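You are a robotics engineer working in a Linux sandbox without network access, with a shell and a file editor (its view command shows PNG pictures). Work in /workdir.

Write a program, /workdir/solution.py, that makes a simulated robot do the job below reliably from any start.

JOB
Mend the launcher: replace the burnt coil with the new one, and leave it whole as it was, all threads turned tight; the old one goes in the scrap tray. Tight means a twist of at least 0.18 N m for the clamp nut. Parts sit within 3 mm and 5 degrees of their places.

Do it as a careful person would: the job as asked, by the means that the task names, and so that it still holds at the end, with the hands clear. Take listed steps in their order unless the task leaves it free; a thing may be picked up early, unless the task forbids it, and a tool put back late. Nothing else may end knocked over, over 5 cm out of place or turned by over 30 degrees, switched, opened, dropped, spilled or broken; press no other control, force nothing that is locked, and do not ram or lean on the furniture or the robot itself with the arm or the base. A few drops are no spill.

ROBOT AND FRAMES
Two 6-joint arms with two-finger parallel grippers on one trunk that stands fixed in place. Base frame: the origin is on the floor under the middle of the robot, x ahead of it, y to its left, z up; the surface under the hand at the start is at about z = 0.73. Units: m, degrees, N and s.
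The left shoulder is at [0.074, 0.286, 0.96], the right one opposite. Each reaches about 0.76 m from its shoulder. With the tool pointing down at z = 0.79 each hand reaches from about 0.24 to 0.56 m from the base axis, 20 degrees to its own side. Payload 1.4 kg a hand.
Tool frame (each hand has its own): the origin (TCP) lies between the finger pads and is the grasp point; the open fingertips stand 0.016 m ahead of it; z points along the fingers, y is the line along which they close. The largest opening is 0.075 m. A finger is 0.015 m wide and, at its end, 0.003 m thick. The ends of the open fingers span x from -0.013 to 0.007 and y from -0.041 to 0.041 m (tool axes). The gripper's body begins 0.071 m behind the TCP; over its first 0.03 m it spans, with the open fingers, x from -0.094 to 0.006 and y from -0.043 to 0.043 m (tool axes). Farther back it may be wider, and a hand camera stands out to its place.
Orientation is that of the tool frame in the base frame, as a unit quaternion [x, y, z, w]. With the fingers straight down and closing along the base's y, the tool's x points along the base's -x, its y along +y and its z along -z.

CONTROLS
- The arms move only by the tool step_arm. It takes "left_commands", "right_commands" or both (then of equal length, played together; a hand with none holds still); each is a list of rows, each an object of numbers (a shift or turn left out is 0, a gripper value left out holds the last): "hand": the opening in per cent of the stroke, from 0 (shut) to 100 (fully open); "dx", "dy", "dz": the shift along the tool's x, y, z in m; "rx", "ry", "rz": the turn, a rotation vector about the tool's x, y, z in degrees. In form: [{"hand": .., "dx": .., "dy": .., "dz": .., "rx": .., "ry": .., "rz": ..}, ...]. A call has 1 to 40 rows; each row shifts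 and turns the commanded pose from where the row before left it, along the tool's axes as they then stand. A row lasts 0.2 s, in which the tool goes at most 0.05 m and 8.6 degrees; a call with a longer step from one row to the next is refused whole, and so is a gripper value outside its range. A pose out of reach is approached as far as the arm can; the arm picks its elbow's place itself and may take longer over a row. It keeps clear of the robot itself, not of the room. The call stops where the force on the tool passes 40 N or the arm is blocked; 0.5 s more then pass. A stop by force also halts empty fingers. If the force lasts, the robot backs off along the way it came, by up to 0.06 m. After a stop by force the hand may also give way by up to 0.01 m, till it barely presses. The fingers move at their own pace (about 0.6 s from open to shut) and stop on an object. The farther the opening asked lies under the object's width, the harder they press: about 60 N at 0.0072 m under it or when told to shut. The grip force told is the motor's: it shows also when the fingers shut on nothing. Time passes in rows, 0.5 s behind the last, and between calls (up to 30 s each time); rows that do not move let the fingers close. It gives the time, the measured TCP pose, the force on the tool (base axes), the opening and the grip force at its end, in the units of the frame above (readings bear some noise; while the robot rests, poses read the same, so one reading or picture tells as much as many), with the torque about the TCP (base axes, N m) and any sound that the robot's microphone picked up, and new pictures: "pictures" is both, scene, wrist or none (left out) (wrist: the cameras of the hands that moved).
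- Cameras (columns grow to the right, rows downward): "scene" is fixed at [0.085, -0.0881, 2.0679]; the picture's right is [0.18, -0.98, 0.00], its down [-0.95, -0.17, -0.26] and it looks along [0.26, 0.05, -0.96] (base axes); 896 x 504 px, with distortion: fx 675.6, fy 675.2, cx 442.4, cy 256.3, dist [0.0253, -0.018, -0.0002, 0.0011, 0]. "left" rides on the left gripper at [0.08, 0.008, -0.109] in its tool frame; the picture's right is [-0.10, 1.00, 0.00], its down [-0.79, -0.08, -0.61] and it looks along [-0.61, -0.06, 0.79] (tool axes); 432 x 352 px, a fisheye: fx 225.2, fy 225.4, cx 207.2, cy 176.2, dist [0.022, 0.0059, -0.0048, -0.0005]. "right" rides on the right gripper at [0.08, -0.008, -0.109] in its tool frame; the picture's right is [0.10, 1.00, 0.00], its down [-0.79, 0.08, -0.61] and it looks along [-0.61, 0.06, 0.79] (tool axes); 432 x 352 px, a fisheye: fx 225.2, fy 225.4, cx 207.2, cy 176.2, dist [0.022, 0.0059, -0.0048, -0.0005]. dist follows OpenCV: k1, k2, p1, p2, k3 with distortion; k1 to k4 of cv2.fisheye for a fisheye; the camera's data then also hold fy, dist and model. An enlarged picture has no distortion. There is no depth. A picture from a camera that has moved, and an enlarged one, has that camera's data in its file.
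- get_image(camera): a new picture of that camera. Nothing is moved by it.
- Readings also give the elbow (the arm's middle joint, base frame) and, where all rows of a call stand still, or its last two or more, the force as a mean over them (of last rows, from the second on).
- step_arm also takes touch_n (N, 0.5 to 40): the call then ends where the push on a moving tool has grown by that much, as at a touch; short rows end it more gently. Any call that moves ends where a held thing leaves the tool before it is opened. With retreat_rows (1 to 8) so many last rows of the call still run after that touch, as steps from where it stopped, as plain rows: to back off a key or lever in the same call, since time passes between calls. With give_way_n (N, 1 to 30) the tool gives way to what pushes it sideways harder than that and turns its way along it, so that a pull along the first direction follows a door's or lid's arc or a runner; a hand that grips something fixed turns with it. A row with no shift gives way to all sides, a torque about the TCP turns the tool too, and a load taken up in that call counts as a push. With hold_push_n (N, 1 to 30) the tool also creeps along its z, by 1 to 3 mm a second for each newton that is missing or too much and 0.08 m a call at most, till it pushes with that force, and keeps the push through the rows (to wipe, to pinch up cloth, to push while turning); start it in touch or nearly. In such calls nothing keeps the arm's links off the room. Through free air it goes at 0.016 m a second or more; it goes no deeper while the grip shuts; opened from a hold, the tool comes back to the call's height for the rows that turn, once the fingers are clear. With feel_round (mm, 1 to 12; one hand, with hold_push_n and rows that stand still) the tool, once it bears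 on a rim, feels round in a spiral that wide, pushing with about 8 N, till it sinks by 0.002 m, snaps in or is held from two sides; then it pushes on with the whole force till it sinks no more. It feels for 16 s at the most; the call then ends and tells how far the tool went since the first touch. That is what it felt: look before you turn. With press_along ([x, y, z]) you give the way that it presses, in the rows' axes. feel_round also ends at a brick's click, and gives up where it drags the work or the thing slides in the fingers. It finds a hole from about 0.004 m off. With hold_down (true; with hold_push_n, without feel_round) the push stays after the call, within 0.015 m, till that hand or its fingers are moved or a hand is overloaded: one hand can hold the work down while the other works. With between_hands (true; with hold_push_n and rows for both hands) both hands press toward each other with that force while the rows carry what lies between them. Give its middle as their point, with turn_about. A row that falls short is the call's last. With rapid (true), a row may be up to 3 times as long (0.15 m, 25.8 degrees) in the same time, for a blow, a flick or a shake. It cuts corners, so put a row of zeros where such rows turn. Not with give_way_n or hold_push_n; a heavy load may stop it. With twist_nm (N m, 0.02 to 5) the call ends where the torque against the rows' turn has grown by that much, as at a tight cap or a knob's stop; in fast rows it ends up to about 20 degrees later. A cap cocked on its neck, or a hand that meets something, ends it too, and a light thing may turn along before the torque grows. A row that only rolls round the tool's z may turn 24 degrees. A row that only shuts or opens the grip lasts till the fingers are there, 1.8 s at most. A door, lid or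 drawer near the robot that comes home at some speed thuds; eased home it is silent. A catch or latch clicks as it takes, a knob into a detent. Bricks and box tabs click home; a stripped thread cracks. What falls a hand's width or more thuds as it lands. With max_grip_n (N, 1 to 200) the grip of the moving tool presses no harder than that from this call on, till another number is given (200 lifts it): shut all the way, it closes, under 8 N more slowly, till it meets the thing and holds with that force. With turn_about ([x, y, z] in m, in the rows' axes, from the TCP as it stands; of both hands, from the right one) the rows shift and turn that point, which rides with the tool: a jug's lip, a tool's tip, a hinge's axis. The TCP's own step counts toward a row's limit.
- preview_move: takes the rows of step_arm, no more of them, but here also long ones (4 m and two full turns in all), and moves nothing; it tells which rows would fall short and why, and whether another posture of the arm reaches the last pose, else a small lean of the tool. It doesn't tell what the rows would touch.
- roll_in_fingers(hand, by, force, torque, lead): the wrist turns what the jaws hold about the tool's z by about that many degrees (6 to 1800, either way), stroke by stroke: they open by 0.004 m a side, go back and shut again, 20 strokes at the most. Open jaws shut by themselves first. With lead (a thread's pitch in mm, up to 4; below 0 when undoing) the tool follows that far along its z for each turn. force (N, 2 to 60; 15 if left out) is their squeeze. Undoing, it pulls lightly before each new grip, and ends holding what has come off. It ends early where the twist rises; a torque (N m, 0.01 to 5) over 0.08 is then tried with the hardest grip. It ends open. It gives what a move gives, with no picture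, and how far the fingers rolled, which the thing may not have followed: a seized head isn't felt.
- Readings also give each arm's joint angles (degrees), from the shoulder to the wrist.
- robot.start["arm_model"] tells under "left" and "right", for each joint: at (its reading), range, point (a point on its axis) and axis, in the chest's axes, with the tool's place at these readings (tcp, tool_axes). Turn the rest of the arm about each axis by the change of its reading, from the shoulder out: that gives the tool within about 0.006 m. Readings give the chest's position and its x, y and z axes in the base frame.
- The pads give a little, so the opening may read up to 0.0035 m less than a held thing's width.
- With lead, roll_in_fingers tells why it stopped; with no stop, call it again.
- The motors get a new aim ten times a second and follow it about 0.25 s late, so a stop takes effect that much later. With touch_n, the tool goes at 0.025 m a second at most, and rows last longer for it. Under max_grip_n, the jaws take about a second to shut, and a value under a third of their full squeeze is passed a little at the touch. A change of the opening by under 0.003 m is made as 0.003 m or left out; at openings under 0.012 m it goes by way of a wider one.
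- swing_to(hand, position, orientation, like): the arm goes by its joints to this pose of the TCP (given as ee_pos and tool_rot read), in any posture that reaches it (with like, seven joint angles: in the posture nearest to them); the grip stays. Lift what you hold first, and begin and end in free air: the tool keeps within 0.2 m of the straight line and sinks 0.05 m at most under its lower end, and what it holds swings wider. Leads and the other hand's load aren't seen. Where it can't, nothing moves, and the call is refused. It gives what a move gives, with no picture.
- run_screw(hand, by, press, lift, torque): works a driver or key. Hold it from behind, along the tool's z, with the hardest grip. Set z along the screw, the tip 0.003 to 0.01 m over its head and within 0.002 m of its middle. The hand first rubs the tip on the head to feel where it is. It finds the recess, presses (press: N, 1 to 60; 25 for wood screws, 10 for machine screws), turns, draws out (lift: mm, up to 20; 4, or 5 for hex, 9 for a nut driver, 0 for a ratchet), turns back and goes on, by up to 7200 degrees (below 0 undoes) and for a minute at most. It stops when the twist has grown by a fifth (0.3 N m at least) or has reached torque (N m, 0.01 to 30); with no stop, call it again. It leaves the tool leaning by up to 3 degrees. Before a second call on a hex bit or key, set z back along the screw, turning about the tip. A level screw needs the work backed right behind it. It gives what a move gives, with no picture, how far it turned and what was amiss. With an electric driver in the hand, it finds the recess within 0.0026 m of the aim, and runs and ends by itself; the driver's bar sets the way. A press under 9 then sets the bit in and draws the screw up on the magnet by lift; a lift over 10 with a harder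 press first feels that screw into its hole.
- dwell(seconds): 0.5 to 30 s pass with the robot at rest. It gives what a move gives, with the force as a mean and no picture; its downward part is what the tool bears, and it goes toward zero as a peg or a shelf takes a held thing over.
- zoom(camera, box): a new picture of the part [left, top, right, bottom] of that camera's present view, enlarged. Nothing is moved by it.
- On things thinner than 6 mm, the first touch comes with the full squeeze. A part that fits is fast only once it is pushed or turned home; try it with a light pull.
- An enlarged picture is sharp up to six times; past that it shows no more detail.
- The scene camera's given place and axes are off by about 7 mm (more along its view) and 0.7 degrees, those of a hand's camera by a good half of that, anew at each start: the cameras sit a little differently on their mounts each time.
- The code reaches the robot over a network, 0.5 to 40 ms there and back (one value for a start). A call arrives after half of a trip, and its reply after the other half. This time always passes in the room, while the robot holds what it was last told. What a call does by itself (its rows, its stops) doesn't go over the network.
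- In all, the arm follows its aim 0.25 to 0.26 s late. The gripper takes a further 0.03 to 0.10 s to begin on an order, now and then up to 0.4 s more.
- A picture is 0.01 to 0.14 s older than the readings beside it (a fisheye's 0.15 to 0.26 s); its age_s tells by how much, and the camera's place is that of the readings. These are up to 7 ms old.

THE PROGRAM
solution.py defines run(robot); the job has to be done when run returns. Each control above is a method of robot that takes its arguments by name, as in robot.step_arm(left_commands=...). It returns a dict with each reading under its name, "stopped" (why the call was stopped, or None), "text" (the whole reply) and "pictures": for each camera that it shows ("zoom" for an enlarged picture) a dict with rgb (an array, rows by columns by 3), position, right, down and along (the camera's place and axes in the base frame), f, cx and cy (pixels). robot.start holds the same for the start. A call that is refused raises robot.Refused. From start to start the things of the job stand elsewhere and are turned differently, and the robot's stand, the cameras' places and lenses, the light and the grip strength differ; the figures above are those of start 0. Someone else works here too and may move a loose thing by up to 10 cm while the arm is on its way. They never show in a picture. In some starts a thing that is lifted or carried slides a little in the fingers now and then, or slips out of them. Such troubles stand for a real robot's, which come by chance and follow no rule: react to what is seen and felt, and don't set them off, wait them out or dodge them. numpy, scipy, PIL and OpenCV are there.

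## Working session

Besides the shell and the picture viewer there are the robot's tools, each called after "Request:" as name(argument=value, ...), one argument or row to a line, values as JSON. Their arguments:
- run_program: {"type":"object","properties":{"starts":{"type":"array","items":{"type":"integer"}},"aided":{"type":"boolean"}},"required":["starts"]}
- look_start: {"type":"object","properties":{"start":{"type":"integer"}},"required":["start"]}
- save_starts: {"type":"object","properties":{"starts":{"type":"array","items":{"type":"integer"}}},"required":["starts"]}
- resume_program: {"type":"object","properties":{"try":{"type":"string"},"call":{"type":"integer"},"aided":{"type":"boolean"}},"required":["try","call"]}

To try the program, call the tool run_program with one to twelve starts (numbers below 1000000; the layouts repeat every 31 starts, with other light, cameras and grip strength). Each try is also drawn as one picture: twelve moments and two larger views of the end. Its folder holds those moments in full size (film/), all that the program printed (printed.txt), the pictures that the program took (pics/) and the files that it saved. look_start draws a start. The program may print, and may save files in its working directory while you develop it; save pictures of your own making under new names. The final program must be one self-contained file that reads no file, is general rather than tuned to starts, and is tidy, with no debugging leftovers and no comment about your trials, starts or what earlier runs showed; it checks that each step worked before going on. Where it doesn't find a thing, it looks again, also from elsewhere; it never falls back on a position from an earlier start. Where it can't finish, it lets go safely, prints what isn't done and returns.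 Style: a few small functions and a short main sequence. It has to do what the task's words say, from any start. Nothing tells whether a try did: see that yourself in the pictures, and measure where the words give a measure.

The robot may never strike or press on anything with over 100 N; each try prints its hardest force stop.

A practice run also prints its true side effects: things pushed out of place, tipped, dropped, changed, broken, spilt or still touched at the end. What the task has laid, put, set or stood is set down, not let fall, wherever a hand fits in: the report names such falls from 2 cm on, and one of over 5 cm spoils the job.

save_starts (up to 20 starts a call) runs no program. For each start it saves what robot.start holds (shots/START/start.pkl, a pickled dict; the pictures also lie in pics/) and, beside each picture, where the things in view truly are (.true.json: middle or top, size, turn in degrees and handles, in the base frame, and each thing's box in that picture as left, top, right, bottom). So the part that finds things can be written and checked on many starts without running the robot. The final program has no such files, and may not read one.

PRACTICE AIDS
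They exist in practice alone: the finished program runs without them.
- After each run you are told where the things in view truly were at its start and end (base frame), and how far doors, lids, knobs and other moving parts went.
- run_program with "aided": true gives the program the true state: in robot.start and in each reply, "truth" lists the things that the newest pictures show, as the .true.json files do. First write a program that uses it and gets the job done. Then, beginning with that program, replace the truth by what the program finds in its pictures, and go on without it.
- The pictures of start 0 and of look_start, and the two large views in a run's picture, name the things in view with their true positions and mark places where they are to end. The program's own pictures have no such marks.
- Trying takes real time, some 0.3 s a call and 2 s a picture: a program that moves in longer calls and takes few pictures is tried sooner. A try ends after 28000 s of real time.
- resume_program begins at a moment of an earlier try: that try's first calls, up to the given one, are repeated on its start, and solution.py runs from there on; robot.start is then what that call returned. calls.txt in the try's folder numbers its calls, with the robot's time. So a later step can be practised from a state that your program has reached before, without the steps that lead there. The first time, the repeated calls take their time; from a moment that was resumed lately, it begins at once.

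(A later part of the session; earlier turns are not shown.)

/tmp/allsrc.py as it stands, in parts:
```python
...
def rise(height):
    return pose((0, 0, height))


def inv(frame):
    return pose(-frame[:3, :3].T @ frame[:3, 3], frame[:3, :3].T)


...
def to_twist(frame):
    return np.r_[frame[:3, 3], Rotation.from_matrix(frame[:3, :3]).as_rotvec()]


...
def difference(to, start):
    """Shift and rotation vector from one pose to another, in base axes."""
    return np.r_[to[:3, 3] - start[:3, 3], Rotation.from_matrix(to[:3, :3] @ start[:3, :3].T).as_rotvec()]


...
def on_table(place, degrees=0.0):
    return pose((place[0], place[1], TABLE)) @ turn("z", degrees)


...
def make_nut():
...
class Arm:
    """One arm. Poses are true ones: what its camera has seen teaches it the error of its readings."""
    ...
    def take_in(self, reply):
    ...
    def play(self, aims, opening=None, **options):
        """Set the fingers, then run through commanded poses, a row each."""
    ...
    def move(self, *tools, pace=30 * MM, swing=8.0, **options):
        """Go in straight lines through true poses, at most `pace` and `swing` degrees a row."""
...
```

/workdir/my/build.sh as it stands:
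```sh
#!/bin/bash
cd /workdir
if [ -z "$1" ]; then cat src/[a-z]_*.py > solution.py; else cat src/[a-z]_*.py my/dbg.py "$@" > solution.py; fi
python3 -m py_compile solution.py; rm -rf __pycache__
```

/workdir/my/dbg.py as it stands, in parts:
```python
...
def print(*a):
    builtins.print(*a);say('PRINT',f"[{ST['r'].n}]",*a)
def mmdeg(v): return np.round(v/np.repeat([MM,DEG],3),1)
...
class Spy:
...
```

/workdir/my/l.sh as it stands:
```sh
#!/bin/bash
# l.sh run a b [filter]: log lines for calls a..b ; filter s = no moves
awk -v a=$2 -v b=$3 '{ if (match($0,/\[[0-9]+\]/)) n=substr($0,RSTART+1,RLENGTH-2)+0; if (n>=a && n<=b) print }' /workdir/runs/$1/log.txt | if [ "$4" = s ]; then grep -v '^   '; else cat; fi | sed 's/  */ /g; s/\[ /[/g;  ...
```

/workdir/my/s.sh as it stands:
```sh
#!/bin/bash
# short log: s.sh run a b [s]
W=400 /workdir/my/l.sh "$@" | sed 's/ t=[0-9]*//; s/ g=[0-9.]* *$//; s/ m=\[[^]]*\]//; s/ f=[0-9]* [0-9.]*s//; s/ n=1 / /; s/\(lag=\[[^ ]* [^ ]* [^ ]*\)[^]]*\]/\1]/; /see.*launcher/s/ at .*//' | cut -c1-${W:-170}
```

```bash
cd /workdir; my/s.sh 016_start24 395 512 | cut -c1-190
```

```text
 see[395] new coil 0.20 g=18 d=[-13.8 -15.5 -10.4 0.2 3.3 78.3] at [649.1 -77.4 12.2] h=78 tilt=3.0 [([0.236, 0.132, 0.755], 72.0, 0)]
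 see[396] new coil 0.28 g=18 d=[-11.9 -2.2 -13.8 4. 1.3 167.9] at [715.3 75. 8.8] h=168 tilt=2.9 [([0.236, 0.132, 0.755], 72.0, 0)]
 [397] l n=15 p=[259.9 421.1 257.3] h=0 lag=[1.7 0.7 -1.7] f=[1.3 -0.1 0.4] w=75.0
 [398] r n=15 p=[277.6 -126.3 255.5] h=0 lag=[-0.5 -6.5 -3.1] f=[-1.7 -1.9 -1.3] w=56.8
 see[400] launcher 0.93 g=1 d=[-0.8 0.2 -0.2 0.1 0.1 0.2]
 see[401] new coil 0.88 g=1 d=[1. 0.8 -0.3 0.1 -0.1 -0.] at [230.3 135.4 22.7] h=163 tilt=0.5 [([0.236, 0.132, 0.755], 72.0, 0)]
plan[401] new coil 
 -> right hold 2 [456.7 -13.9 33.5] h=1 tilt=0.0 0.1s
approach[401] new coil 
 [402] r n=26 p=[235.3 126.6 86.7] h=163 lag=[0.5 -7.3 -2.3] f=[-1. 0.3 0.8] w=56.8
 [403] r n=0 p=[234.8 126.7 86.8] h=163 lag=[0. -7.2 -2.2] f=[1. -0.3 -0.2] w=56.8
 see[405] new coil 0.87 g=1 d=[-4.1 0.6 4.2 -0.1 0.6 0.5] at [226.1 136. 26.8] h=164 tilt=0.6 [([0.236, 0.132, 0.755], 72.0, 0)]
 [406] r p=[231.4 127. 67.3] h=163 lag=[0.2 -7.4 -1.2] f=[-1.9 -4.2 3.3] w=56.7
 see[408] new coil 0.87 g=1 d=[-0.3 0.1 -0.4 -0. 0.4 -0.] at [225.9 136. 26.4] h=164 tilt=0.9 [([0.236, 0.132, 0.755], 72.0, 0)]
 [409] r p=[233.1 134.5 65.6] h=164 lag=[2.6 -6.1 1.4] f=[0.7 -1.5 4.4] w=56.8
 [410] r p=[234.7 143.5 61.3] h=164 lag=[5.5 2.7 1.5] f=[1.3 -2. 6.] w=56.9
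 [411] r p=[227.7 131.8 56.6] h=164 lag=[0.3 -4.3 0.2] f=[-0.1 -0.7 1.1] w=56.8
 [412] r p=[227.8 131.1 50.3] h=164 lag=[-1.2 -6.4 -2.1] f=[-2.8 -3.7 0.7] w=56.8
 [413] r p=[229.5 133.1 48.6] h=164 lag=[-1. -6.1 -1.5] f=[-0.7 -0.9 -0.6] w=56.8
grasp[413] new coil 
 [414] r n=0 p=[229.7 132.1 48.3] h=164 lag=[-0.8 -7.1 -1.8] f=[3.3 4. 2.8] w=43.8
 [415] r n=4 p=[229.6 126. 61.5] h=163 lag=[-0.2 -6. -6.8] f=[3.2 3.8 -2.8] w=43.8
bring[415] [456.7 -13.9 33.5] h=1 tilt=0.0
 [416] r n=29 p=[447.3 -18.5 91.2] h=1 lag=[-4.9 -7.1 -4.5] f=[-0.7 -0.1 -0.7] w=43.8
 see[418] new coil 0.78 g=5 d=[1.4 2.8 -6.6 0.5 1.1 0.3] at [452.9 -18.4 62.7] h=2 tilt=1.9 [([0.455, -0.025, 0.794], -89.0, 3)]
 see[419] launcher 0.94 g=1 d=[1. -0.5 0.4 -0.1 -0.4 -0.3]
 [420] r n=3 p=[447.7 -21. 84.4] h=1 lag=[-2.4 -6.9 -1.4] f=[-0.4 -0.7 2.6] w=43.8
 [421] r p=[451.4 -16.8 83.5] h=1 lag=[-0.5 -8.3 -0.4] f=[-1.1 -0.7 4.9] w=43.8
 [422] r p=[451.4 -16.9 82.8] h=1 lag=[0.2 -9.8 0.9] f=[-1.2 -1.6 8.7] w=43.8
 see[424] new coil 0.77 g=5 d=[-0. -0.1 0. -0.2 0.1 -0.3] at [458.4 -17.2 54.6] h=1 tilt=1.2 [([0.463, -0.026, 0.788], -90.0, 1)]
 see[425] launcher 0.94 g=1 d=[-1.7 1.8 -1.6 -0. 0.2 0.2]
 [426] r p=[452.4 -17.3 83.8] h=1 lag=[2. -12.1 2.2] f=[-3.3 -3.1 9.] w=43.8
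 [427] r p=[452.2 -17.2 83.6] h=1 lag=[3. -13.5 3.4] f=[-1.3 -1. 11.6] w=43.8
 [428] r p=[452.5 -17.3 83.] h=1 lag=[4.4 -15.3 4.4] f=[-2.9 -1.8 14.2] w=43.8
 see[430] new coil 0.79 g=5 d=[-0.1 0. 0.1 -0.1 0.2 0.2] at [459.4 -17.6 54.9] h=1 tilt=1.0 [([0.463, -0.025, 0.788], -90.0, 1)]
 see[431] launcher 0.94 g=1 d=[-0.9 1.4 -1.2 0.2 0.2 0.3]
PRINT [431] Trying again: the new coil did not go down into its place.
back_off[431]
 [432] r n=3 p=[453.4 -18.2 83.7] h=1 lag=[4.5 -15.3 4.4] f=[-2.7 -2.7 12.9] w=43.8
 [433] r n=5 p=[450.3 -25.6 101.2] h=1 lag=[-3.2 -7.3 -7.6] f=[2.6 2.2 -3.7] w=43.8
 see[435] new coil 0.72 g=5 d=[-0.2 0.4 0.2 0.1 0.2 0.2] at [456.5 -25.4 73.1] h=1 tilt=1.2 [([0.457, -0.03, 0.802], -90.0, 2)]
bring[435] [456.7 -13.9 33.5] h=1 tilt=0.0
 [436] r n=3 p=[444.8 -23. 97.] h=1 lag=[-5.2 -8.8 -5.1] f=[-2.2 -2.3 -1.5] w=43.8
 see[438] new coil 0.81 g=5 d=[0.2 -0. 0.2 -0. -0. -0.1] at [451.3 -23.2 68.6] h=1 tilt=1.3 [([0.453, -0.029, 0.799], -90.0, 2)]
 see[439] launcher 0.95 g=1 d=[1.5 -0.7 1.7 -0. -0.5 0.]
 [440] r n=3 p=[448.1 -21.5 84.4] h=1 lag=[-1.6 -7.4 -1.3] f=[-2.5 -0.9 4.6] w=43.8
 [441] r p=[449.8 -18.4 83.8] h=1 lag=[-1.2 -10.2 -0.] f=[-4.4 -3.6 6.] w=43.8
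 [442] r p=[450.1 -17.9 83.3] h=1 lag=[-1. -11.9 1.3] f=[-4.7 -3.2 8.4] w=43.8
 see[444] new coil 0.80 g=5 d=[0.3 -0.1 0.2 -0. -0.4 0.] at [457.3 -18.4 55.2] h=1 tilt=1.4 [([0.46, -0.025, 0.788], -90.0, 1)]
 see[445] launcher 0.94 g=1 d=[-0.3 -0.3 -0.8 0.1 0.1 -0.2]
 [446] r p=[451.1 -17.5 83.4] h=1 lag=[0.3 -14.7 2.3] f=[-2.3 -0.8 14.1] w=43.8
 see[448] new coil 0.80 g=5 d=[-0.2 -0.2 0. -0.2 0.3 -0.1] at [458. -18.1 55.3] h=1 tilt=1.3 [([0.46, -0.025, 0.787], -90.0, 1)]
 see[449] launcher 0.94 g=1 d=[0. -0. -0.7 0.1 0.2 0.]
PRINT [449] Trying again: the new coil did not go down into its place.
back_off[449]
 [450] r n=3 p=[451.1 -17.4 83.7] h=1 lag=[0.4 -14.7 2.3] f=[-1.6 -1.1 12.8] w=43.8
 [451] r n=4 p=[447.4 -24.7 101.9] h=1 lag=[-3.8 -7.3 -6.8] f=[2.7 1.7 -3.5] w=43.8
 see[453] new coil 0.72 g=5 d=[0. 0.1 -0.3 0.1 0.3 0.1] at [454. -25.1 73.4] h=1 tilt=1.5 [([0.456, -0.031, 0.803], -90.0, 2)]
bring[453] [456.7 -13.9 33.5] h=1 tilt=0.0
 [454] r n=3 p=[446.8 -23.1 96.8] h=1 lag=[-3.1 -9. -5.1] f=[-1.8 -1.7 -1.1] w=43.8
 see[456] new coil 0.78 g=5 d=[-0.1 0.1 0. -0. -0. 0.] at [453.1 -23.1 68.4] h=2 tilt=1.1 [([0.456, -0.031, 0.799], -90.0, 1)]
 see[457] launcher 0.95 g=1 d=[0.2 0.7 1.1 -0.1 -0.3 0.1]
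 [458] r n=3 p=[449.5 -22.1 84.4] h=1 lag=[-0.4 -8. -1.4] f=[-1.1 0.4 5.1] w=43.8
 [459] r p=[449.4 -19.3 83.6] h=1 lag=[-0.8 -11.5 -0.4] f=[-2.6 -2.8 5.4] w=43.8
 [460] r p=[449.6 -18.7 83.3] h=1 lag=[-0.9 -13.5 1.2] f=[-4.3 -3.1 9.4] w=43.8
 see[462] new coil 0.81 g=5 d=[0.2 0.1 0.2 -0. -0.2 -0.1] at [456.8 -19. 55.3] h=1 tilt=1.5 [([0.46, -0.027, 0.788], -90.0, 1)]
 see[463] launcher 0.95 g=1 d=[-1.2 1.1 -0.8 0.1 0.2 0.1]
 [464] r p=[452.5 -17.2 83.7] h=1 lag=[1.7 -15.4 2.4] f=[-3.8 -2.4 11.1] w=43.8
 [465] r p=[452.8 -17.5 83.2] h=1 lag=[3.4 -17.2 3.4] f=[-3.6 -1.5 14.7] w=43.8
 see[467] new coil 0.79 g=5 d=[-0.2 0. -0. -0.1 0.3 -0.] at [459.9 -17.9 55.1] h=1 tilt=1.4 [([0.463, -0.025, 0.787], -90.0, 1)]
 see[468] launcher 0.94 g=1 d=[-0.2 0.4 -0.8 0.2 0.2 -0.1]
PRINT [468] Trying again: the new coil did not go down into its place.
back_off[468]
 [469] r n=3 p=[448.6 -12.5 77.1] h=1 lag=[-0.9 -12.1 -2.8] f=[-0.1 -0.7 -2.] w=43.8
 [470] r n=4 p=[445.2 -18.9 94.8] h=1 lag=[-3.4 -6.3 -7.4] f=[1.7 0.9 -3.3] w=43.8
 see[472] new coil 0.79 g=5 d=[-0.1 0.3 0.9 0.1 0.2 0.1] at [451.1 -18.3 67.4] h=1 tilt=1.9 [([0.452, -0.023, 0.797], -90.0, 3)]
bring[472] [456.7 -13.9 33.5] h=1 tilt=0.0
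 [473] r n=3 p=[445.3 -21.6 94.5] h=1 lag=[-4.6 -7.4 -7.] f=[2.1 2.4 -1.4] w=43.8
 see[475] new coil 0.80 g=5 d=[-0.2 -0.1 -0.2 0. -0. -0.] at [451.3 -21.7 66.2] h=1 tilt=1.2 [([0.453, -0.028, 0.796], -90.0, 2)]
 see[476] launcher 0.95 g=1 d=[1. -0.6 1.8 -0.2 -0.4 -0.]
 [477] r n=3 p=[448.6 -21. 84.3] h=1 lag=[-1.3 -7. -1.2] f=[0.1 1.1 3.] w=43.8
 [478] r p=[449.1 -17.4 79.7] h=1 lag=[-1.9 -8.8 -4.1] f=[-2.9 -2.1 -2.5] w=43.8
 see[480] new coil 0.80 g=5 d=[-0.2 0.3 -0.1 0. -0.1 -0.1] at [455.5 -17.1 51.6] h=1 tilt=0.5 [([0.458, -0.024, 0.782], -90.0, 1)]
 see[481] launcher 0.95 g=1 d=[0. 0.3 0.6 0. -0.1 -0.]
 [482] r p=[448.8 -15.2 76.4] h=1 lag=[-3. -8.9 -5.6] f=[1.9 1.8 -1.7] w=43.8
 [483] r p=[448.6 -15.1 75.9] h=1 lag=[-3.7 -9.2 -4.6] f=[-0.9 -1.9 -1.8] w=43.8
 [484] r p=[448.9 -14.8 73.6] h=1 lag=[-4.1 -9.4 -5.5] f=[-2.2 -2.2 -1.2] w=43.8
 [485] r p=[449.5 -14.1 72.2] h=1 lag=[-4.1 -9. -5.4] f=[-2.7 -2.9 -1.3] w=43.8
 [486] r p=[450.2 -14.2 71.1] h=1 lag=[-3.7 -9.2 -5.1] f=[-0.9 -1.3 -1.3] w=43.8
 [487] r p=[450.1 -14. 70.4] h=1 lag=[-3.8 -9. -4.3] f=[0.5 -0.1 -0.6] w=43.8
 [488] r p=[450.1 -14.1 68.6] h=1 lag=[-3.8 -9.1 -4.6] f=[0.1 0.1 -1.2] w=43.8
 [489] r p=[450.4 -14.3 66.5] h=1 lag=[-3.5 -9.3 -5.3] f=[0.1 -1.3 -0.4] w=43.8
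 [490] r p=[449.9 -13.5 65.6] h=1 lag=[-4. -8.5 -4.8] f=[-0.3 -0.8 -1.6] w=43.8
 [491] r p=[450.1 -13.8 64.2] h=1 lag=[-3.9 -8.8 -4.7] f=[0.7 -0.6 -1.1] w=43.8
 [492] r p=[450.6 -13.9 62.7] h=1 lag=[-3.4 -8.9 -4.8] f=[-1. -1.5 2.] w=43.8
 [493] r p=[451.1 -14.8 62.4] h=1 lag=[-2.9 -9.9 -3.6] f=[-0.6 1.4 3.] w=43.8
 [494] r p=[451. -14.8 62.1] h=1 lag=[-3. -9.9 -2.5] f=[-2.4 -0.2 5.5] w=43.8
 see[496] new coil 0.77 g=5 d=[0.1 0.1 0. 0.1 -0.2 0.3] at [458.1 -14.7 34.2] h=1 tilt=0.7 [([0.46, -0.02, 0.765], -90.0, 0)]
 see[497] launcher 0.94 g=1 d=[1. -1.3 0.3 -0.1 -0. -0.2]
release[497] [456.7 -13.9 33.5] h=1 tilt=0.0
 [498] r p=[450.2 -13.8 62.3] h=1 lag=[-2.9 -10. -3.1] f=[-1.5 -0.2 4.4] w=43.8
 [499] r p=[450.6 -14. 62.2] h=1 lag=[-2.5 -10.2 -4.1] f=[-3.4 -2.9 2.4] w=43.8
 [500] r p=[450.2 -13.3 62.7] h=1 lag=[-2.9 -9.5 -4.7] f=[-2.6 -1.9 0.7] w=43.8
 [501] r p=[450.4 -13.5 63.3] h=1 lag=[-2.7 -9.7 -5.1] f=[-1.1 -1.7 -1.6] w=43.8
 [502] r n=0 p=[452.5 -11.9 64.6] h=1 lag=[-0.6 -8.2 -3.7] f=[0.8 0.4 0.2] w=56.8
 [503] r n=2 p=[452.8 -17.4 85.] h=1 lag=[0.3 -5.6 -4.6] f=[0.6 0.9 -1.4] w=56.8
 see[505] new coil 0.79 g=1 d=[0.8 -0.3 0.9 -0.1 -0.4 -0.2] at [457.4 -14.2 34.4] h=1 tilt=0.4 [([0.46, -0.02, 0.765], -90.0, 0)]
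persist[505] install clamp bridge [456.7 -13.9 69.9] h=1 tilt=0.0
 wide[506] f=169
 see[507] clamp bridge 0.57 g=12 d=[18.8 -1.2 19.6 -9.9 -12.7 88.6] at [774.8 -34.2 32.7] h=89 tilt=14.6 [([0.388, -0.199, 0.745], -91.0, 0)]
plan[507] clamp bridge 
PRINT [507] Trying again: there is no way to take the clamp bridge where it belongs.
back_off[507]
 [508] r n=3 p=[453. -17.4 85.2] h=1 lag=[0.5 -5.6 -4.3] f=[0.5 0.3 -0.7] w=56.8
 [509] r n=3 p=[452.6 -22.9 105.9] h=1 lag=[-0.4 -5.6 -4.3] f=[1.5 1.2 -0.4] w=69.8
 see[511] clamp bridge 0.54 g=1 d=[18.7 3.5 -16.1 0.3 2.3 -0.8] at [793.5 -30.8 16.6] h=88 tilt=12.3 [([0.388, -0.199, 0.745], -91.0, 0)]
 wide[512] f=169
```

```bash
cd /workdir; cat my/exp7.py; ls my; cat runs/018_start15/printed.txt | cut -c1-220 | head -60; cat runs/017_start15/printed.txt | cut -c1-220 | head -40
```

```text
def run(robot):
    robot.start.update(arm_model={'left': {'at': [34.09, 21.2, 0.0, 84.05, 74.44, 89.6, 33.88], 'range': [[-148.0, 173.0], [-88.0, 118.0], [0.0, 0.0], [2.0, 175.0], [-88.0, 88.0], [2.0, 178.0], [-118.0, 118.0]], 'point': [[0.06, 0.3, -0.0409], [0.0765, 0.2888, 0.0], [0.0765, 0.2888, 0.0], [0.1556, 0.2353, 0.2461], [0.3645, 0.0939, 0.2396], [0.3975, 0.0716, 0.1658], [0.3648, 0.0934, 0.1303]], 'axis': [[0.0, 0.0, -1.0], [0.5605, 0.8282, 0.0], [0.0, 0.0, 0.0], [0.5605, 0.8282, 0.0], [0.5605, 0.8282, 0.0], [0.8282, -0.5605, 0.0055], [-0.0006, 0.0089, 1.0]], 'slides': [False, False, False, False, False, False, False], 'tcp': [0.3209, 0.0924, -0.0007], 'tool_axes': [[-1.0, 0.0037, -0.0006], [0.0037, 1.0, -0.0089], [0.0006, -0.0089, -1.0]]}, 'right': {'at': [30.46, 14.79, 0.0, 92.61, 72.89, 89.82, 30.24], 'range': [[-148.0, 173.0], [-88.0, 118.0], [0.0, 0.0], [2.0, 175.0], [-88.0, 88.0], [2.0, 178.0], [-118.0, 118.0]], 'point': [[0.06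, -0.3, -0.0409], [0.0772, -0.2898, 0.0], [0.0772, -0.2898, 0.0], [0.1353, -0.2557, 0.2553], [0.3523, -0.1281, 0.2392], [0.386, -0.1083, 0.165], [0.3518, -0.1283, 0.1299]], 'axis': [[0.0, 0.0, 1.0], [-0.5069, 0.862, 0.0], [0.0, 0.0, 0.0], [-0.5069, 0.862, 0.0], [-0.5069, 0.862, 0.0], [-0.862, -0.5069, 0.0051], [-0.006, 0.0001, -1.0]], 'slides': [False, False, False, False, False, False, False], 'tcp': [0.307, -0.1284, -0.0008], 'tool_axes': [[-1.0, -0.0038, 0.006], [-0.0038, 1.0, 0.0002], [-0.006, 0.0001, -1.0]]}})
    robot.start['pictures']={s:dict(position=[0,0,0],right=[1,0,0],down=[0,1,0],along=[0,0,1]) for s in ('left','right')}
    ST['r']=r=Spy(robot);a=Arm(r,'right');err=np.array([-0.002895455622735299, -0.014649704855262444, 0.002363084083332523, -0.011590665901879623, -0.029323841182463877, -0.0035239092453484126])
    def T(h,z=.072): return displaced(on_table((.5579,-.0892),h)@rise(z)@make_nut().holds[0].tool,-err)
    def rep(tag):
        q=a.solve(a.aim)[0]
        say('R',tag,mmdeg(difference(a.read,a.aim)),'dq',np.degrees(a.joints-q).round(1),'q',np.degrees(q).round(),a.force,f"t={r.reply['t']:.1f}",[l[40:] for l in r.reply['text'].split('\n') if not l.startswith(('t:','left_','right_','chest','stopped'))])
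    def sw(h0,h1,step,**kw):
        a.play([T(h) for h in np.linspace(h0,h1,int(abs(h1-h0)/step)+2)[1:]],**kw);rep(f'{step} {list(kw.values())} ->{h1}')
        a.play([a.aim]);rep('   zero')
    sw(-32,73,20,rapid=True);sw(73,-32,20,rapid=True)
    for step,kw in ((20,dict(rapid=True)),(13,dict(rapid=True)),(8,dict(rapid=True)),(8,{})):
        sw(-32,73,step,opening=0,max_grip_n=25,**kw);sw(73,-32,20,opening=.04,rapid=True)
a.jpg
a.png
b.jpg
ba.py
ba1.pkl
ba2.py
ba_b.py
ba_c.py
ba_coil.py
ba_fing.py
ba_l.py
ba_nut.py
build.sh
cr.py
dbg.py
dev.py
exp1.py
exp2.py
exp3.py
exp4.py
exp5.py
exp6.py
exp7.py
fing.py
head1.py
kin.py
l.sh
lay.py
ld.py
lib0.py
m.py
model0.py
none.py
pairs.py
pl.py
pl2.py
reg.py
rep.py
s.sh
sc0.jpg
sc12.jpg
sc24.jpg
v.py
w.py
```

```bash
cd /workdir/my; K=1 C=2 python3 v.py ../runs/016_start24 507-511 2>&1 | tail -3; cat v.py | head -40
```

```text
2
# usage: v.py rundir n1 n2 ... | a-b | bad   -> my/a.jpg ; env K scale, C cols
import sys;sys.path.insert(0,'/workdir/my')
from ld import *
def thing_of(name,w):
    if name=='hand': return make_hand(round(w/MM))
    return {'launcher':make_launcher,'clamp bridge':make_bridge,'clamp nut':make_nut,'scrap tray':make_tray,'platform':make_platform,
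     'burnt coil':lambda:make_coil("burnt coil","soot","char","dark"),'new coil':lambda:make_coil("new coil","white","copper","orange")}[name]()
def view_of(e): return View(cv2.imdecode(e['jpg'],1),e['f'],e['c'],e['pose'])
def scene_of(e):
    t=thing_of(e['name'],e['w']);o=[thing_of(n,e['w']).at(p) for n,p in e['others']];c=[]
    for n,p in e['carried']:
        x=thing_of(n,e['w']);x.place=Place(t,p);c.append(x)
    return t,o,c
def pic(e,k=1,raw=False):
    v=view_of(e)
    if e['kind']=='wide' or raw: return draw(v,[],[],k,f"{e['n']} {e['name']}")
    t,o,c=scene_of(e);P=e['found'][0];g=t.at(P)
    return draw(v,[g],[g]+o+[x.at(P@x.place.offset) for x in c],k,f"{e['n']} {e['name']} {e['found'][1]:.2f}")
def load(d): return pickle.load(open(glob.glob(f'/workdir/runs/{d}/log.pkl')[0],'rb'))
if __name__=='__main__':
    L=[e for e in load(sys.argv[1]) if 'jpg' in e];sel=[]
    for a in sys.argv[2:]:
        if a=='bad': sel+=[e for e in L if e['kind']=='see' and e['found'][1]<.6]
        elif '-' in a: x,y=map(int,a.split('-'));sel+=[e for e in L if x<=e['n']<=y]
        else: sel+=[e for e in L if e['n']==int(a)]
    sel=sel[:int(os.environ.get('N',12))]
    montage([pic(e,float(os.environ.get('K',1)),'RAW' in os.environ) for e in sel],min(len(sel),int(os.environ.get('C',4))));print(len(sel))
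```

View /workdir/my/a.jpg

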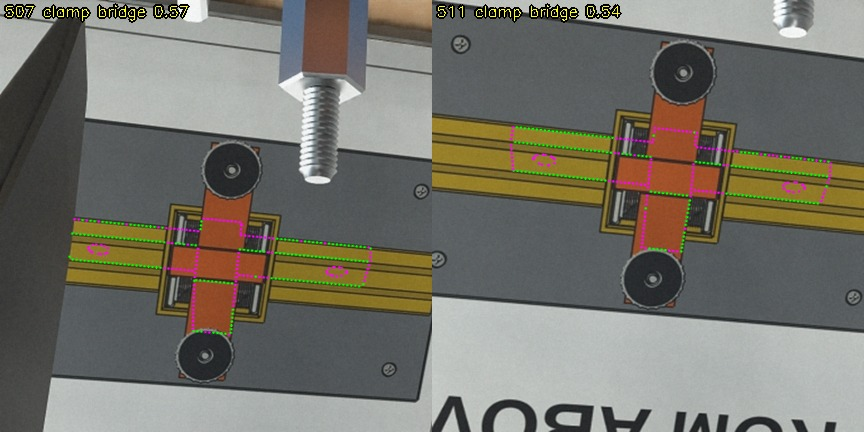

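```bash
cd /workdir; grep '^R' runs/018_start15/log.txt | cut -c1-200 | head -30; grep -h '^   ' runs/016_start24/log.txt | awk 'NR%14==0' | sed 's/  */ /g; s/\[ /[/g' | cut -c1-120
```

```text
R 20 [True] ->73 [ 0.4  1.   2.6  0.  -0.5 -0.6] dq [ 0.2 -0.8  1.  -1.   0.4  0.7] q [ 21.  66.  41.  58.  69. -49.] [-1.5 -0.2  1.5] t=185.4 ["'s z of: [40.0, -70.0]"]
R    zero [-0.7  0.7  0.9 -0.  -0.3 -0.5] dq [ 0.2 -0.8  1.3 -1.   0.3  0.7] q [ 21.  66.  41.  58.  69. -49.] [0.2 0.7 0.9] t=186.1 ["'s z of: [40.0, -70.0]"]
R 20 [True] ->-32 [ 0.  -0.3  0.8  0.4 -0.4 -0. ] dq [-0.1 -1.1  2.  -1.4 -0.1 -0. ] q [ 27.  69.  35.  64. 110.  56.] [ 1.4  1.9 -0.9] t=187.8 ["'s z of: [60.0, -10.0]"]
R    zero [-1.2 -0.5 -0.4  0.2 -0.1  0. ] dq [-0.1 -1.1  2.2 -1.4 -0.1 -0. ] q [ 27.  69.  35.  64. 110.  56.] [2.1 1.3 0.7] t=188.5 ["'s z of: [60.0, -10.0]"]
R 20 [0, 25, True] ->73 [-7.  -1.3 -2.7 -0.4  2.  -1.1] dq [ 0.1  0.3 -0.3  1.5 -0.1  1.2] q [ 21.  66.  41.  58.  69. -49.] [-0.3  0.5  0.4] t=191.3 ["'s z of: [40.0, -70.0]"]
R    zero [-4.9 -0.4 -0.9 -0.1  1.5 -1.1] dq [ 0.1  0.2 -0.3  1.  -0.1  1.2] q [ 21.  66.  41.  58.  69. -49.] [5.9 1.  3.6] t=192.0 ["'s z of: [40.0, -70.0]"]
R 20 [0.04, True] ->-32 [ 0.   0.2  0.7  0.1 -0.1 -0.1] dq [ 0.   0.1 -0.3  0.2 -0.   0.2] q [ 27.  69.  35.  64. 110.  56.] [-1.9 -0.3  0.2] t=194.2 ["'s z of: [60.0, -10.0]"]
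R    zero [-0.5  0.   0.2  0.   0.1 -0.2] dq [ 0.  -0.  -0.1  0.2 -0.   0.2] q [ 27.  69.  35.  64. 110.  56.] [2.  1.9 1.3] t=194.9 ["'s z of: [60.0, -10.0]"]
R 13 [0, 25, True] ->73 [-4.6 -0.   0.   0.1  1.4 -1.3] dq [ 0.1 -0.1  0.   0.7 -0.2  1.5] q [ 21.  66.  41.  58.  69. -49.] [1.1 0.3 1.2] t=198.3 ["'s z of: [30.0, -70.0]"]
R    zero [-4.2 -0.2 -0.1  0.1  1.3 -1.3] dq [-0.   0.  -0.2  0.8 -0.2  1.4] q [ 21.  66.  41.  58.  69. -49.] [-3.2 -0.7  0.5] t=199.0 ["'s z of: [30.0, -70.0]"]
R 20 [0.04, True] ->-32 [ 0.4 -1.5 -0.6  0.1  0.3 -0.2] dq [-0.3  0.5 -0.8  0.5 -0.2 -0. ] q [ 27.  69.  35.  64. 110.  56.] [-4.9 -3.3 -1. ] t=201.4 ["'s z of: [60.0, -10.0]"]
R    zero [ 1.1 -1.2  0.5  0.3  0.1 -0.1] dq [-0.3  0.5 -1.1  0.5 -0.2 -0. ] q [ 27.  69.  35.  64. 110.  56.] [1.6 0.2 1.3] t=202.1 ["'s z of: [60.0, -10.0]"]
R 8 [0, 25, True] ->73 [-3.8  0.5 -2.   0.2  1.1 -1.3] dq [ 0.1 -0.3  0.9 -0.3 -0.1  1.6] q [ 21.  66.  41.  58.  69. -49.] [-5.6 -1.9 -0.2] t=206.5 ["'s z of: [30.0, -70.0]"]
R    zero [-3.7  0.4 -1.9  0.2  1.1 -1.4] dq [ 0.1 -0.3  0.9 -0.4 -0.1  1.6] q [ 21.  66.  41.  58.  69. -49.] [-2.2 -1.3 -1.4] t=207.2 ["'s z of: [30.0, -70.0]"]
R 20 [0.04, True] ->-32 [-0.6 -0.9 -1.1  0.2  0.2  0.2] dq [-0.2 -0.4  1.1 -0.8 -0.2 -0.3] q [ 27.  69.  35.  64. 110.  56.] [ 5.1  3.  -0.2] t=209.4 ["'s z of: [60.0, -10.0]"]
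R    zero [-0.6 -1.  -1.6  0.1  0.2  0.1] dq [-0.2 -0.3  1.  -0.7 -0.2 -0.1] q [ 27.  69.  35.  64. 110.  56.] [-0.8 -0.7  0.2] t=210.1 ["'s z of: [60.0, -10.0]"]
R 8 [0, 25] ->73 [-4.5 -0.5 -1.1  0.1  1.1 -1.4] dq [-0.  -0.7  1.5 -0.5 -0.1  1.6] q [ 21.  66.  41.  58.  69. -49.] [1.4 0.3 0.6] t=214.5 ["'s z of: [30.0, -70.0]"]
R    zero [-4.5 -0.3 -1.3  0.1  1.1 -1.4] dq [ 0.1 -0.6  1.4 -0.5 -0.1  1.6] q [ 21.  66.  41.  58.  69. -49.] [-3.8 -0.8  0.1] t=215.2 ["'s z of: [30.0, -70.0]"]
R 20 [0.04, True] ->-32 [-1.2 -1.7 -1.1 -0.1  0.3  0.1] dq [-0.1 -0.   0.3  0.  -0.  -0.1] q [ 27.  69.  35.  64. 110.  56.] [2.2 2.  0.4] t=217.4 ["'s z of: [60.0, -10.0]"]
R    zero [-2.  -2.1 -1.8 -0.1  0.5  0. ] dq [-0.1 -0.1  0.6  0.  -0.1 -0.1] q [ 27.  69.  35.  64. 110.  56.] [3.7 1.7 0.9] t=218.1 ["'s z of: [60.0, -10.0]"]
 [45] r t=57 n=15 p=[277.5 -119.2 258.3] h=0 lag=[-0.7 0.7 -0.2 0. -0.2 0.4] f=[-1.4 -0.9 -1. ] m=[0.05 -0.03 0.02] w=75
 [77] r t=92 n=9 p=[408.8 -12.5 86. ] h=-61 lag=[-0.1 -0.9 0.3 -0.4 0.1 0.2] f=[-2.5 -2.7 0.5] m=[-0.07 0.01 0.01] w=40.
 [94] r t=126 n=1 p=[409.3 -11.3 87.7] h=-61 lag=[-0.1 -1.9 -0. -0.2 -0.2 0.2] f=[-3.1 -2.4 1.1] m=[0.02 0.04 0.04] w=40
 [114] r t=163 n=9 p=[407.6 -16.3 89.5] h=-61 lag=[-1.2 -4.7 -0.6 -0.1 -0.1 0.1] f=[-1.9 -2.4 -0.2] m=[0. -0.06 0. ] w=4
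 [131] r t=187 n=9 p=[411.8 -20.1 91.2] h=104 lag=[0.1 -1.8 0. 0.5 -0.4 -0.1] f=[-3.1 -0.6 1. ] m=[-0.01 -0.04 -0.04] w=
 [150] r t=204 n=1 p=[333.5 -46.7 25.6] h=28 lag=[-2.8 -5.4 -1.5 -0.1 0.1 0.3] f=[-1.1 -2.3 0.6] m=[-0.02 0.06 0.05] w=2
 [170] r t=229 n=0 p=[497.2 -18.2 126. ] h=17 lag=[-1.8 -4. -3.8 -0.1 0.2 0.5] f=[-2.6 -0.7 -0.1] m=[-0.01 0.01 0.03] w=
 [193] r t=253 n=8 p=[499.3 -14.3 84.8] h=-47 lag=[-0.8 -4. -0.9 0.2 -0.2 0.3] f=[-3.8 -3.3 0.4] m=[0.02 0.01 0.04] w=40
 [210] r t=281 n=1 p=[499.3 -9.9 87.3] h=-47 lag=[-1. -5. -1.3 0.2 -0.2 0.2] f=[-4.2 -3.3 -0.5] m=[0.02 0.01 0.03] w=40.
 [230] r t=312 n=1 p=[500.6 -10.4 88.7] h=-47 lag=[0. -4.7 -2.2 0.2 -0.1 0.3] f=[-4.3 -4.5 -0.7] m=[0.04 -0.01 0.01] w=4
 [247] r t=339 n=1 p=[503.8 -18. 90. ] h=103 lag=[0.2 -1.4 -3.4 1.2 0.1 -0.3] f=[-7. -2. -5.9] m=[0.21 -0.02 -0.04] w=26
 [266] r t=359 n=1 p=[332.5 14.8 33.4] h=27 lag=[-1.2 -6.4 -2.1 -0.1 0.2 0.5] f=[-0.7 -2.7 0.7] m=[-0.01 0.04 0.02] w=26
 [280] r t=370 n=2 p=[335.2 11.5 44.7] h=26 lag=[0.9 -5.3 -3.5 0.2 -0.2 -0.3] f=[1.3 2.5 -0.5] m=[0.04 -0.06 -0.06] w=39
 [305] r t=392 n=1 p=[383.1 -194.8 33.1] h=-0 lag=[-1.7 -6.1 -2.9 0.1 0.6 0.3] f=[-1.5 -0.3 0.5] m=[0.03 0.04 0.01] w=45
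 [321] r t=407 n=12 p=[450.1 -20.1 97.4] h=1 lag=[-0.8 -6.1 -2. -0.1 0.2 0.2] f=[1. 0.9 0.7] m=[-0.01 0.07 0.02] w=58.2 
 [344] r t=425 n=1 p=[474.1 190.2 55.9] h=44 lag=[-2.7 -9.6 -5.5 -0.9 1.1 0.2] f=[1.7 0. -1.6] m=[0.01 0.05 0. ] w=43.8 
 [358] r t=435 n=1 p=[476.2 192.9 49.8] h=44 lag=[4.6 -0.4 4.4 1.9 -1.3 -0.1] f=[0.5 1.6 2.5] m=[0.03 0.14 -0.01] w=43.8
 [391] l t=477 n=15 p=[469.3 198.1 231.1] h=-0 lag=[0.6 -1.6 0.3 -0.5 0.2 -0.3] f=[-3.8 0.5 -1.9] m=[-0.06 -0.01 0. ] w=
 [420] r t=514 n=3 p=[447.7 -21. 84.4] h=1 lag=[-2.4 -6.9 -1.4 0. 0.4 0.3] f=[-0.4 -0.7 2.6] m=[-0.11 0.04 0.04] w=43.8 
 [451] r t=538 n=4 p=[447.4 -24.7 101.9] h=1 lag=[-3.8 -7.3 -6.8 -0.2 0.9 -0.1] f=[2.7 1.7 -3.5] m=[0.08 -0.02 0.05] w=4
 [484] r t=562 n=1 p=[448.9 -14.8 73.6] h=1 lag=[-4.1 -9.4 -5.5 -1. 0.9 0.6] f=[-2.2 -2.2 -1.2] m=[-0.04 0.03 -0.01] w=4
 [501] r t=574 n=1 p=[450.4 -13.5 63.3] h=1 lag=[-2.7 -9.7 -5.1 -1. 0.4 0.2] f=[-1.1 -1.7 -1.6] m=[-0.03 -0.07 -0.04] w=
 [532] r t=601 n=4 p=[388.3 -198.1 41.3] h=-0 lag=[0.3 -6.6 -4.3 0.1 -0. -0.2] f=[-0.3 0.6 -1.2] m=[0.03 -0.08 -0.01] w=
 [552] r t=616 n=1 p=[451.4 -13.1 92. ] h=-1 lag=[-0.8 -6.6 -1.8 0.2 0.2 0.2] f=[-0.5 0.4 0.1] m=[-0.01 0.04 0.03] w=46.
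 [569] r t=628 n=0 p=[450.9 -12.5 83.4] h=-1 lag=[-1.2 -6.1 -3.6 -0.2 -0.2 0.4] f=[0.9 1.9 0.2] m=[0. 0.06 0.02] w=59.7 
 [599] r t=655 n=3 p=[498.4 -21. 104.7] h=16 lag=[-1.3 -7.2 -1.2 -0.2 -0.1 0.1] f=[0.2 0.1 1.3] m=[-0.03 0.04 0.02] w=26
 [619] r t=672 n=1 p=[504.4 -18.4 90.7] h=103 lag=[0.5 -7. -0.6 0.1 -0.7 0.2] f=[-5. -3.2 -0.1] m=[-0.01 -0.06 0.04] w=4
 [639] r t=703 n=8 p=[501.6 -13.1 88.4] h=-46 lag=[1.5 -2.9 -0. 0.7 -0.5 0.8] f=[-3.6 -2.2 2.3] m=[0.11 -0.18 0.08] w=26
 [656] r t=731 n=8 p=[504.2 -22.2 85.5] h=103 lag=[0.6 -5.7 -1.7 -0.2 -0.3 -0.2] f=[-6. -2.1 0.2] m=[-0.01 -0.06 -0.01] 
 [673] r t=757 n=1 p=[504.5 -18.9 85.4] h=103 lag=[2.2 -6. -2. -0.2 -0.6 0.2] f=[-6.3 -3.5 -0.2] m=[-0.03 0. 0.03] w=40.
 [690] r t=786 n=8 p=[501.6 -12.2 82.6] h=-46 lag=[1.6 -1.9 -1.9 0.5 -0.3 0.9] f=[4. 3.9 2.5] m=[-0.13 0.3 0.04] w=26.3 
 [713] r t=812 n=1 p=[332.4 -47.5 30.9] h=15 lag=[1.2 -5.3 -2.9 0.1 -0. 0.3] f=[-0.8 -0.9 1.6] m=[0. 0.05 0.02] w=40.2 g
 [733] r t=828 n=1 p=[407.9 -15.9 93.9] h=16 lag=[1.2 -5.7 -3.3 -0.3 0.1 -0. ] f=[-2. -2.7 0.6] m=[-0.01 -0.03 -0.01] w=
 [753] r t=856 n=9 p=[414.6 -22.9 86.8] h=104 lag=[2.9 -4.6 -2.9 -0.3 -0.6 -0.1] f=[-3.8 -1.5 -0.8] m=[-0.02 -0.01 -0.02
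 [770] r t=882 n=1 p=[413. -20.4 87.3] h=104 lag=[4. -5.3 -3.2 -0.2 -0.5 0.1] f=[-2.9 -1.7 -0.5] m=[-0.06 -0.04 -0.02] w
 [787] r t=911 n=9 p=[410.9 -14.2 84.6] h=-60 lag=[2.1 -2.7 -1.9 0.3 0. 0.3] f=[-4.9 -2.1 2.9] m=[0.13 -0.07 0.08] w=26.
 [804] r t=940 n=1 p=[412.3 -20.4 83.4] h=104 lag=[3.4 -5.3 -3.9 -0.2 -0.3 -0.2] f=[-2.2 -0.9 -1.3] m=[-0.01 0. -0.01] w
 [832] r t=966 n=1 p=[407.1 -15.5 85.1] h=16 lag=[1.9 -4.4 -0.9 -0.1 -0. 0.5] f=[1. -0.7 1.4] m=[-0.02 0.04 0.03] w=40.4
 [849] r t=979 n=0 p=[411.1 -21.5 82.9] h=53 lag=[2.7 -3.8 -1.9 0. -0.2 0.6] f=[0.6 1.7 0.8] m=[0.01 0. 0.04] w=39.9 g=0
 [877] r t=999 n=1 p=[502.6 -18.1 82.6] h=78 lag=[1.7 -3.8 -4.6 -0.2 0.1 0.7] f=[-1.3 -1. -1.2] m=[0.03 -0.01 0.01] w=39
```

```bash
cd /workdir; cat > my/exp8.py <<'E'
def run(robot):
    ST['r']=r=Spy(robot);a=Arm(r,'right')
    def T(h,z=.2): return on_table((.41,-.05),h)@rise(z)@make_nut().holds[0].tool
    def rep(tag):
        builtins.print(tag,mmdeg(difference(a.read,a.aim)),a.force,f"t={r.reply['t']:.1f}")
    def sw(h0,h1,step,**kw):
        a.play([T(h) for h in np.linspace(h0,h1,int(abs(h1-h0)/step)+2)[1:]],**kw);rep(f'->{h1}')
    def sync():
        q=np.degrees(a.joints).tolist();q.insert(2,0.)
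        o=robot.swing_to(hand='right',position=a.aim[:3,3].tolist(),orientation=Rotation.from_matrix(a.aim[:3,:3]).as_quat().tolist(),like=q)
        a.take_in(o);r.reply=o;rep('sync');builtins.print([l for l in o['text'].split('\n') if not l.startswith(('t:','left_','right_','chest'))])
    a.move(T(-60));rep('go')
    builtins.print(robot.preview_move(right_commands=[dict(dx=0.01)])['text'])
    builtins.print(robot.preview_move(right_commands=[dict(dx=-1.0)])['text'])
    for i in range(6): sw(-60,100,20,rapid=True);sw(100,-60,20,rapid=True)
    sync()
    sw(-60,100,20,rapid=True);sw(100,-60,20,rapid=True)
    robot.step_arm(right_commands=[dict(dx=0.008)]);a.play([a.aim]);rep('offset 8')
    sync();a.play([a.aim]);rep('zero')
    for i in range(3):
        sw(-60,100,20,rapid=True);sw(100,-60,20,rapid=True);sync()
    for d in (0.00004,0.0001,0.00024):
        p=a.read
        for k in range(3): o=robot.step_arm(right_commands=[dict(dy=d)]*40)
        a.take_in(o);builtins.print('tiny',d*120e3,mmdeg(to_twist(inv(p)@a.read)))
E
my/build.sh my/exp8.py
```

```text
(no output)
```

Request:
run_program(
  starts=[24],
  aided=true,
)

```text
start 24: the program ran to its end; ended at 135 s after 40 calls; force stops 0; side effects: none; picture: runs/019_start24/film.png
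truly, at the start (base frame, m): new coil middle [0.236, 0.132, 0.755], turned 72.0 degrees; clamp bridge middle [0.46, -0.02, 0.802], turned -90.0 degrees; clamp nut middle [0.414, -0.02, 0.804], turned -90.0 degrees; clamp nut middle [0.506, -0.02, 0.804], turned -90.0 degrees; burnt coil middle [0.46, -0.02, 0.765], turned -90.0 degrees; scrap tray top [0.483, 0.183, 0.736], turned 110.0 degrees; scrap tray middle [0.483, 0.183, 0.746], turned 110.0 degrees; black bus bar middle [0.44, -0.5, 0.745], turned 89.0 degrees; launcher base middle [0.46, -0.02, 0.768], turned -90.0 degrees; can capacitor middle [0.512, -0.429, 0.767], turned -65.0 degrees; can capacitor middle [0.512, -0.353, 0.767], turned -120.0 degrees; blue plug middle [0.242, 0.399, 0.738], turned 179.0 degrees; red plug middle [0.285, 0.414, 0.738], turned 179.0 degrees; yellow plug middle [0.201, 0.417, 0.738], turned 1.0 degrees; can capacitor middle [0.597, -0.427, 0.767], turned -102.0 degrees; can capacitor middle [0.598, -0.357, 0.767], turned -50.0 degrees
truly, at the end (base frame, m): new coil middle [0.236, 0.132, 0.755], turned 72.0 degrees; clamp bridge middle [0.46, -0.02, 0.802], turned -90.0 degrees; clamp nut middle [0.414, -0.02, 0.804], turned -90.0 degrees; clamp nut middle [0.506, -0.02, 0.804], turned -90.0 degrees; burnt coil middle [0.46, -0.02, 0.765], turned -90.0 degrees; scrap tray top [0.483, 0.183, 0.736], turned 110.0 degrees; launcher base middle [0.46, -0.02, 0.768], turned -90.0 degrees; scrap tray middle [0.483, 0.183, 0.746], turned 110.0 degrees; leaflet middle [0.718, 0.081, 0.863], turned -100.0 degrees; blue plug middle [0.242, 0.399, 0.738], turned 179.0 degrees; red plug middle [0.285, 0.414, 0.738], turned 179.0 degrees; can capacitor middle [0.512, -0.353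, 0.767], turned -120.0 degrees; yellow plug middle [0.201, 0.417, 0.738], turned 1.0 degrees; can capacitor middle [0.598, -0.357, 0.767], turned -50.0 degrees; can capacitor middle [0.512, -0.429, 0.767], turned -65.0 degrees
go [-1.6 -1.6  0.2 -0.4  0.4  0.6] [-2.7 -3.8 -1.3] t=3.6
every row is in reach
right hand would fall short: row 1 (row 1: joint 4 at its end (1 is at the shoulder); short by 0.899 m and 1.0 degrees; no clear posture reaches the last pose from here)
->100 [ 0.5 -0.5  0.2 -0.1 -0.2 -0.2] [2.3 1.1 0.7] t=6.2
->-60 [-2.2 -1.2  0.4 -0.3  0.3  0.7] [-2.9 -4.2 -1.6] t=8.6
->100 [ 0.4 -0.3 -0.4  0.1 -0.  -0. ] [-3.6 -2.  -0.9] t=11.1
->-60 [-2.2 -1.  -0.3 -0.3  0.4  0.7] [-4.2 -3.7 -1.5] t=13.5
->100 [ 1.3  0.1  0.9 -0.1 -0.6 -0.2] [-0.8 -1.4  0.3] t=15.9
->-60 [-1.8 -0.8  0.4 -0.5  0.6  0.8] [-3.5 -5.  -1.3] t=18.5
->100 [ 1.2 -0.5  0.1 -0.2 -0.2 -0.3] [-4.3 -2.3 -0.9] t=20.9
->-60 [-1.5 -1.2  0.5 -0.3  0.4  0.7] [-3.4 -4.2 -2.1] t=23.3
->100 [ 1.7  0.4 -0.1  0.  -0.1 -0.4] [-3.9 -1.9 -1. ] t=25.7
->-60 [-1.1 -0.7  0.5 -0.4  0.4  0.8] [-3.3 -3.4 -1.6] t=28.1
->100 [ 1.4 -0.1 -0.6 -0.2 -0.2 -0.4] [3.  2.2 1.1] t=30.6
->-60 [-0.4 -0.2 -0.2 -0.4  0.5  0.9] [-4.1 -4.7 -1.8] t=33.1
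sync [-1.2 -1.  -1.2 -0.4  0.5  0.7] [3.1 2.3 1.4] t=33.8
[]
->100 [ 0.8 -0.9  0.8 -0.1 -0.2 -0.2] [-3.9 -2.3 -1.8] t=36.3
->-60 [-1.5 -1.4  0.5 -0.4  0.5  0.5] [-3.4 -5.2 -2.3] t=38.7
offset 8 [-3.7  3.4 -2.  -0.6  0.4  0.8] [ 0.2 -3.2  1.8] t=40.2
sync [-0.5 -0.8 -1.5 -0.7  0.3  0.2] [3.4 2.4 0.9] t=40.9
[]
zero [-0.5 -0.9 -1.6 -0.7  0.3  0.2] [2.5 3.  0.6] t=41.6
->100 [ 0.8 -1.1  1.  -0.2 -0.1 -0.5] [-3.5 -2.2 -1.3] t=44.0
->-60 [-0.7 -1.1  0.8 -0.3  0.3  0.4] [-3.4 -3.6 -2.8] t=46.4
sync [-1.  -0.8  0.9 -0.3  0.3  0.4] [-0.8 -0.8  0.3] t=47.2
[]
->100 [ 0.2 -0.9  0.4 -0.3 -0.3 -0.2] [-3.6 -1.4 -0.7] t=49.6
->-60 [-1.  -0.9  0.8 -0.2  0.4  0.6] [-3.9 -3.  -1.7] t=52.0
sync [-0.9 -1.  -0.4 -0.2  0.4  0.5] [1.1 1.6 1.2] t=52.7
[]
->100 [ 0.7 -0.6  0.7 -0.2 -0.2 -0.4] [-0.8 -0.1 -0.9] t=55.1
->-60 [-1.5 -1.4  0.2 -0.3  0.3  0.3] [-4.2 -4.2 -1.7] t=57.6
sync [-1.5 -1.4  0.5 -0.5  0.4  0.3] [-4.1 -4.1 -1.8] t=58.3
[]
tiny 4.800000000000001 [ 0.   0.5 -0.1 -0.1  0.1  0. ]
tiny 12.0 [-0.6 13.9  2.3 -1.4 -0.5 -1.4]
tiny 28.8 [-2.6 17.7  6.6 -1.3 -0.3  0.3]
```

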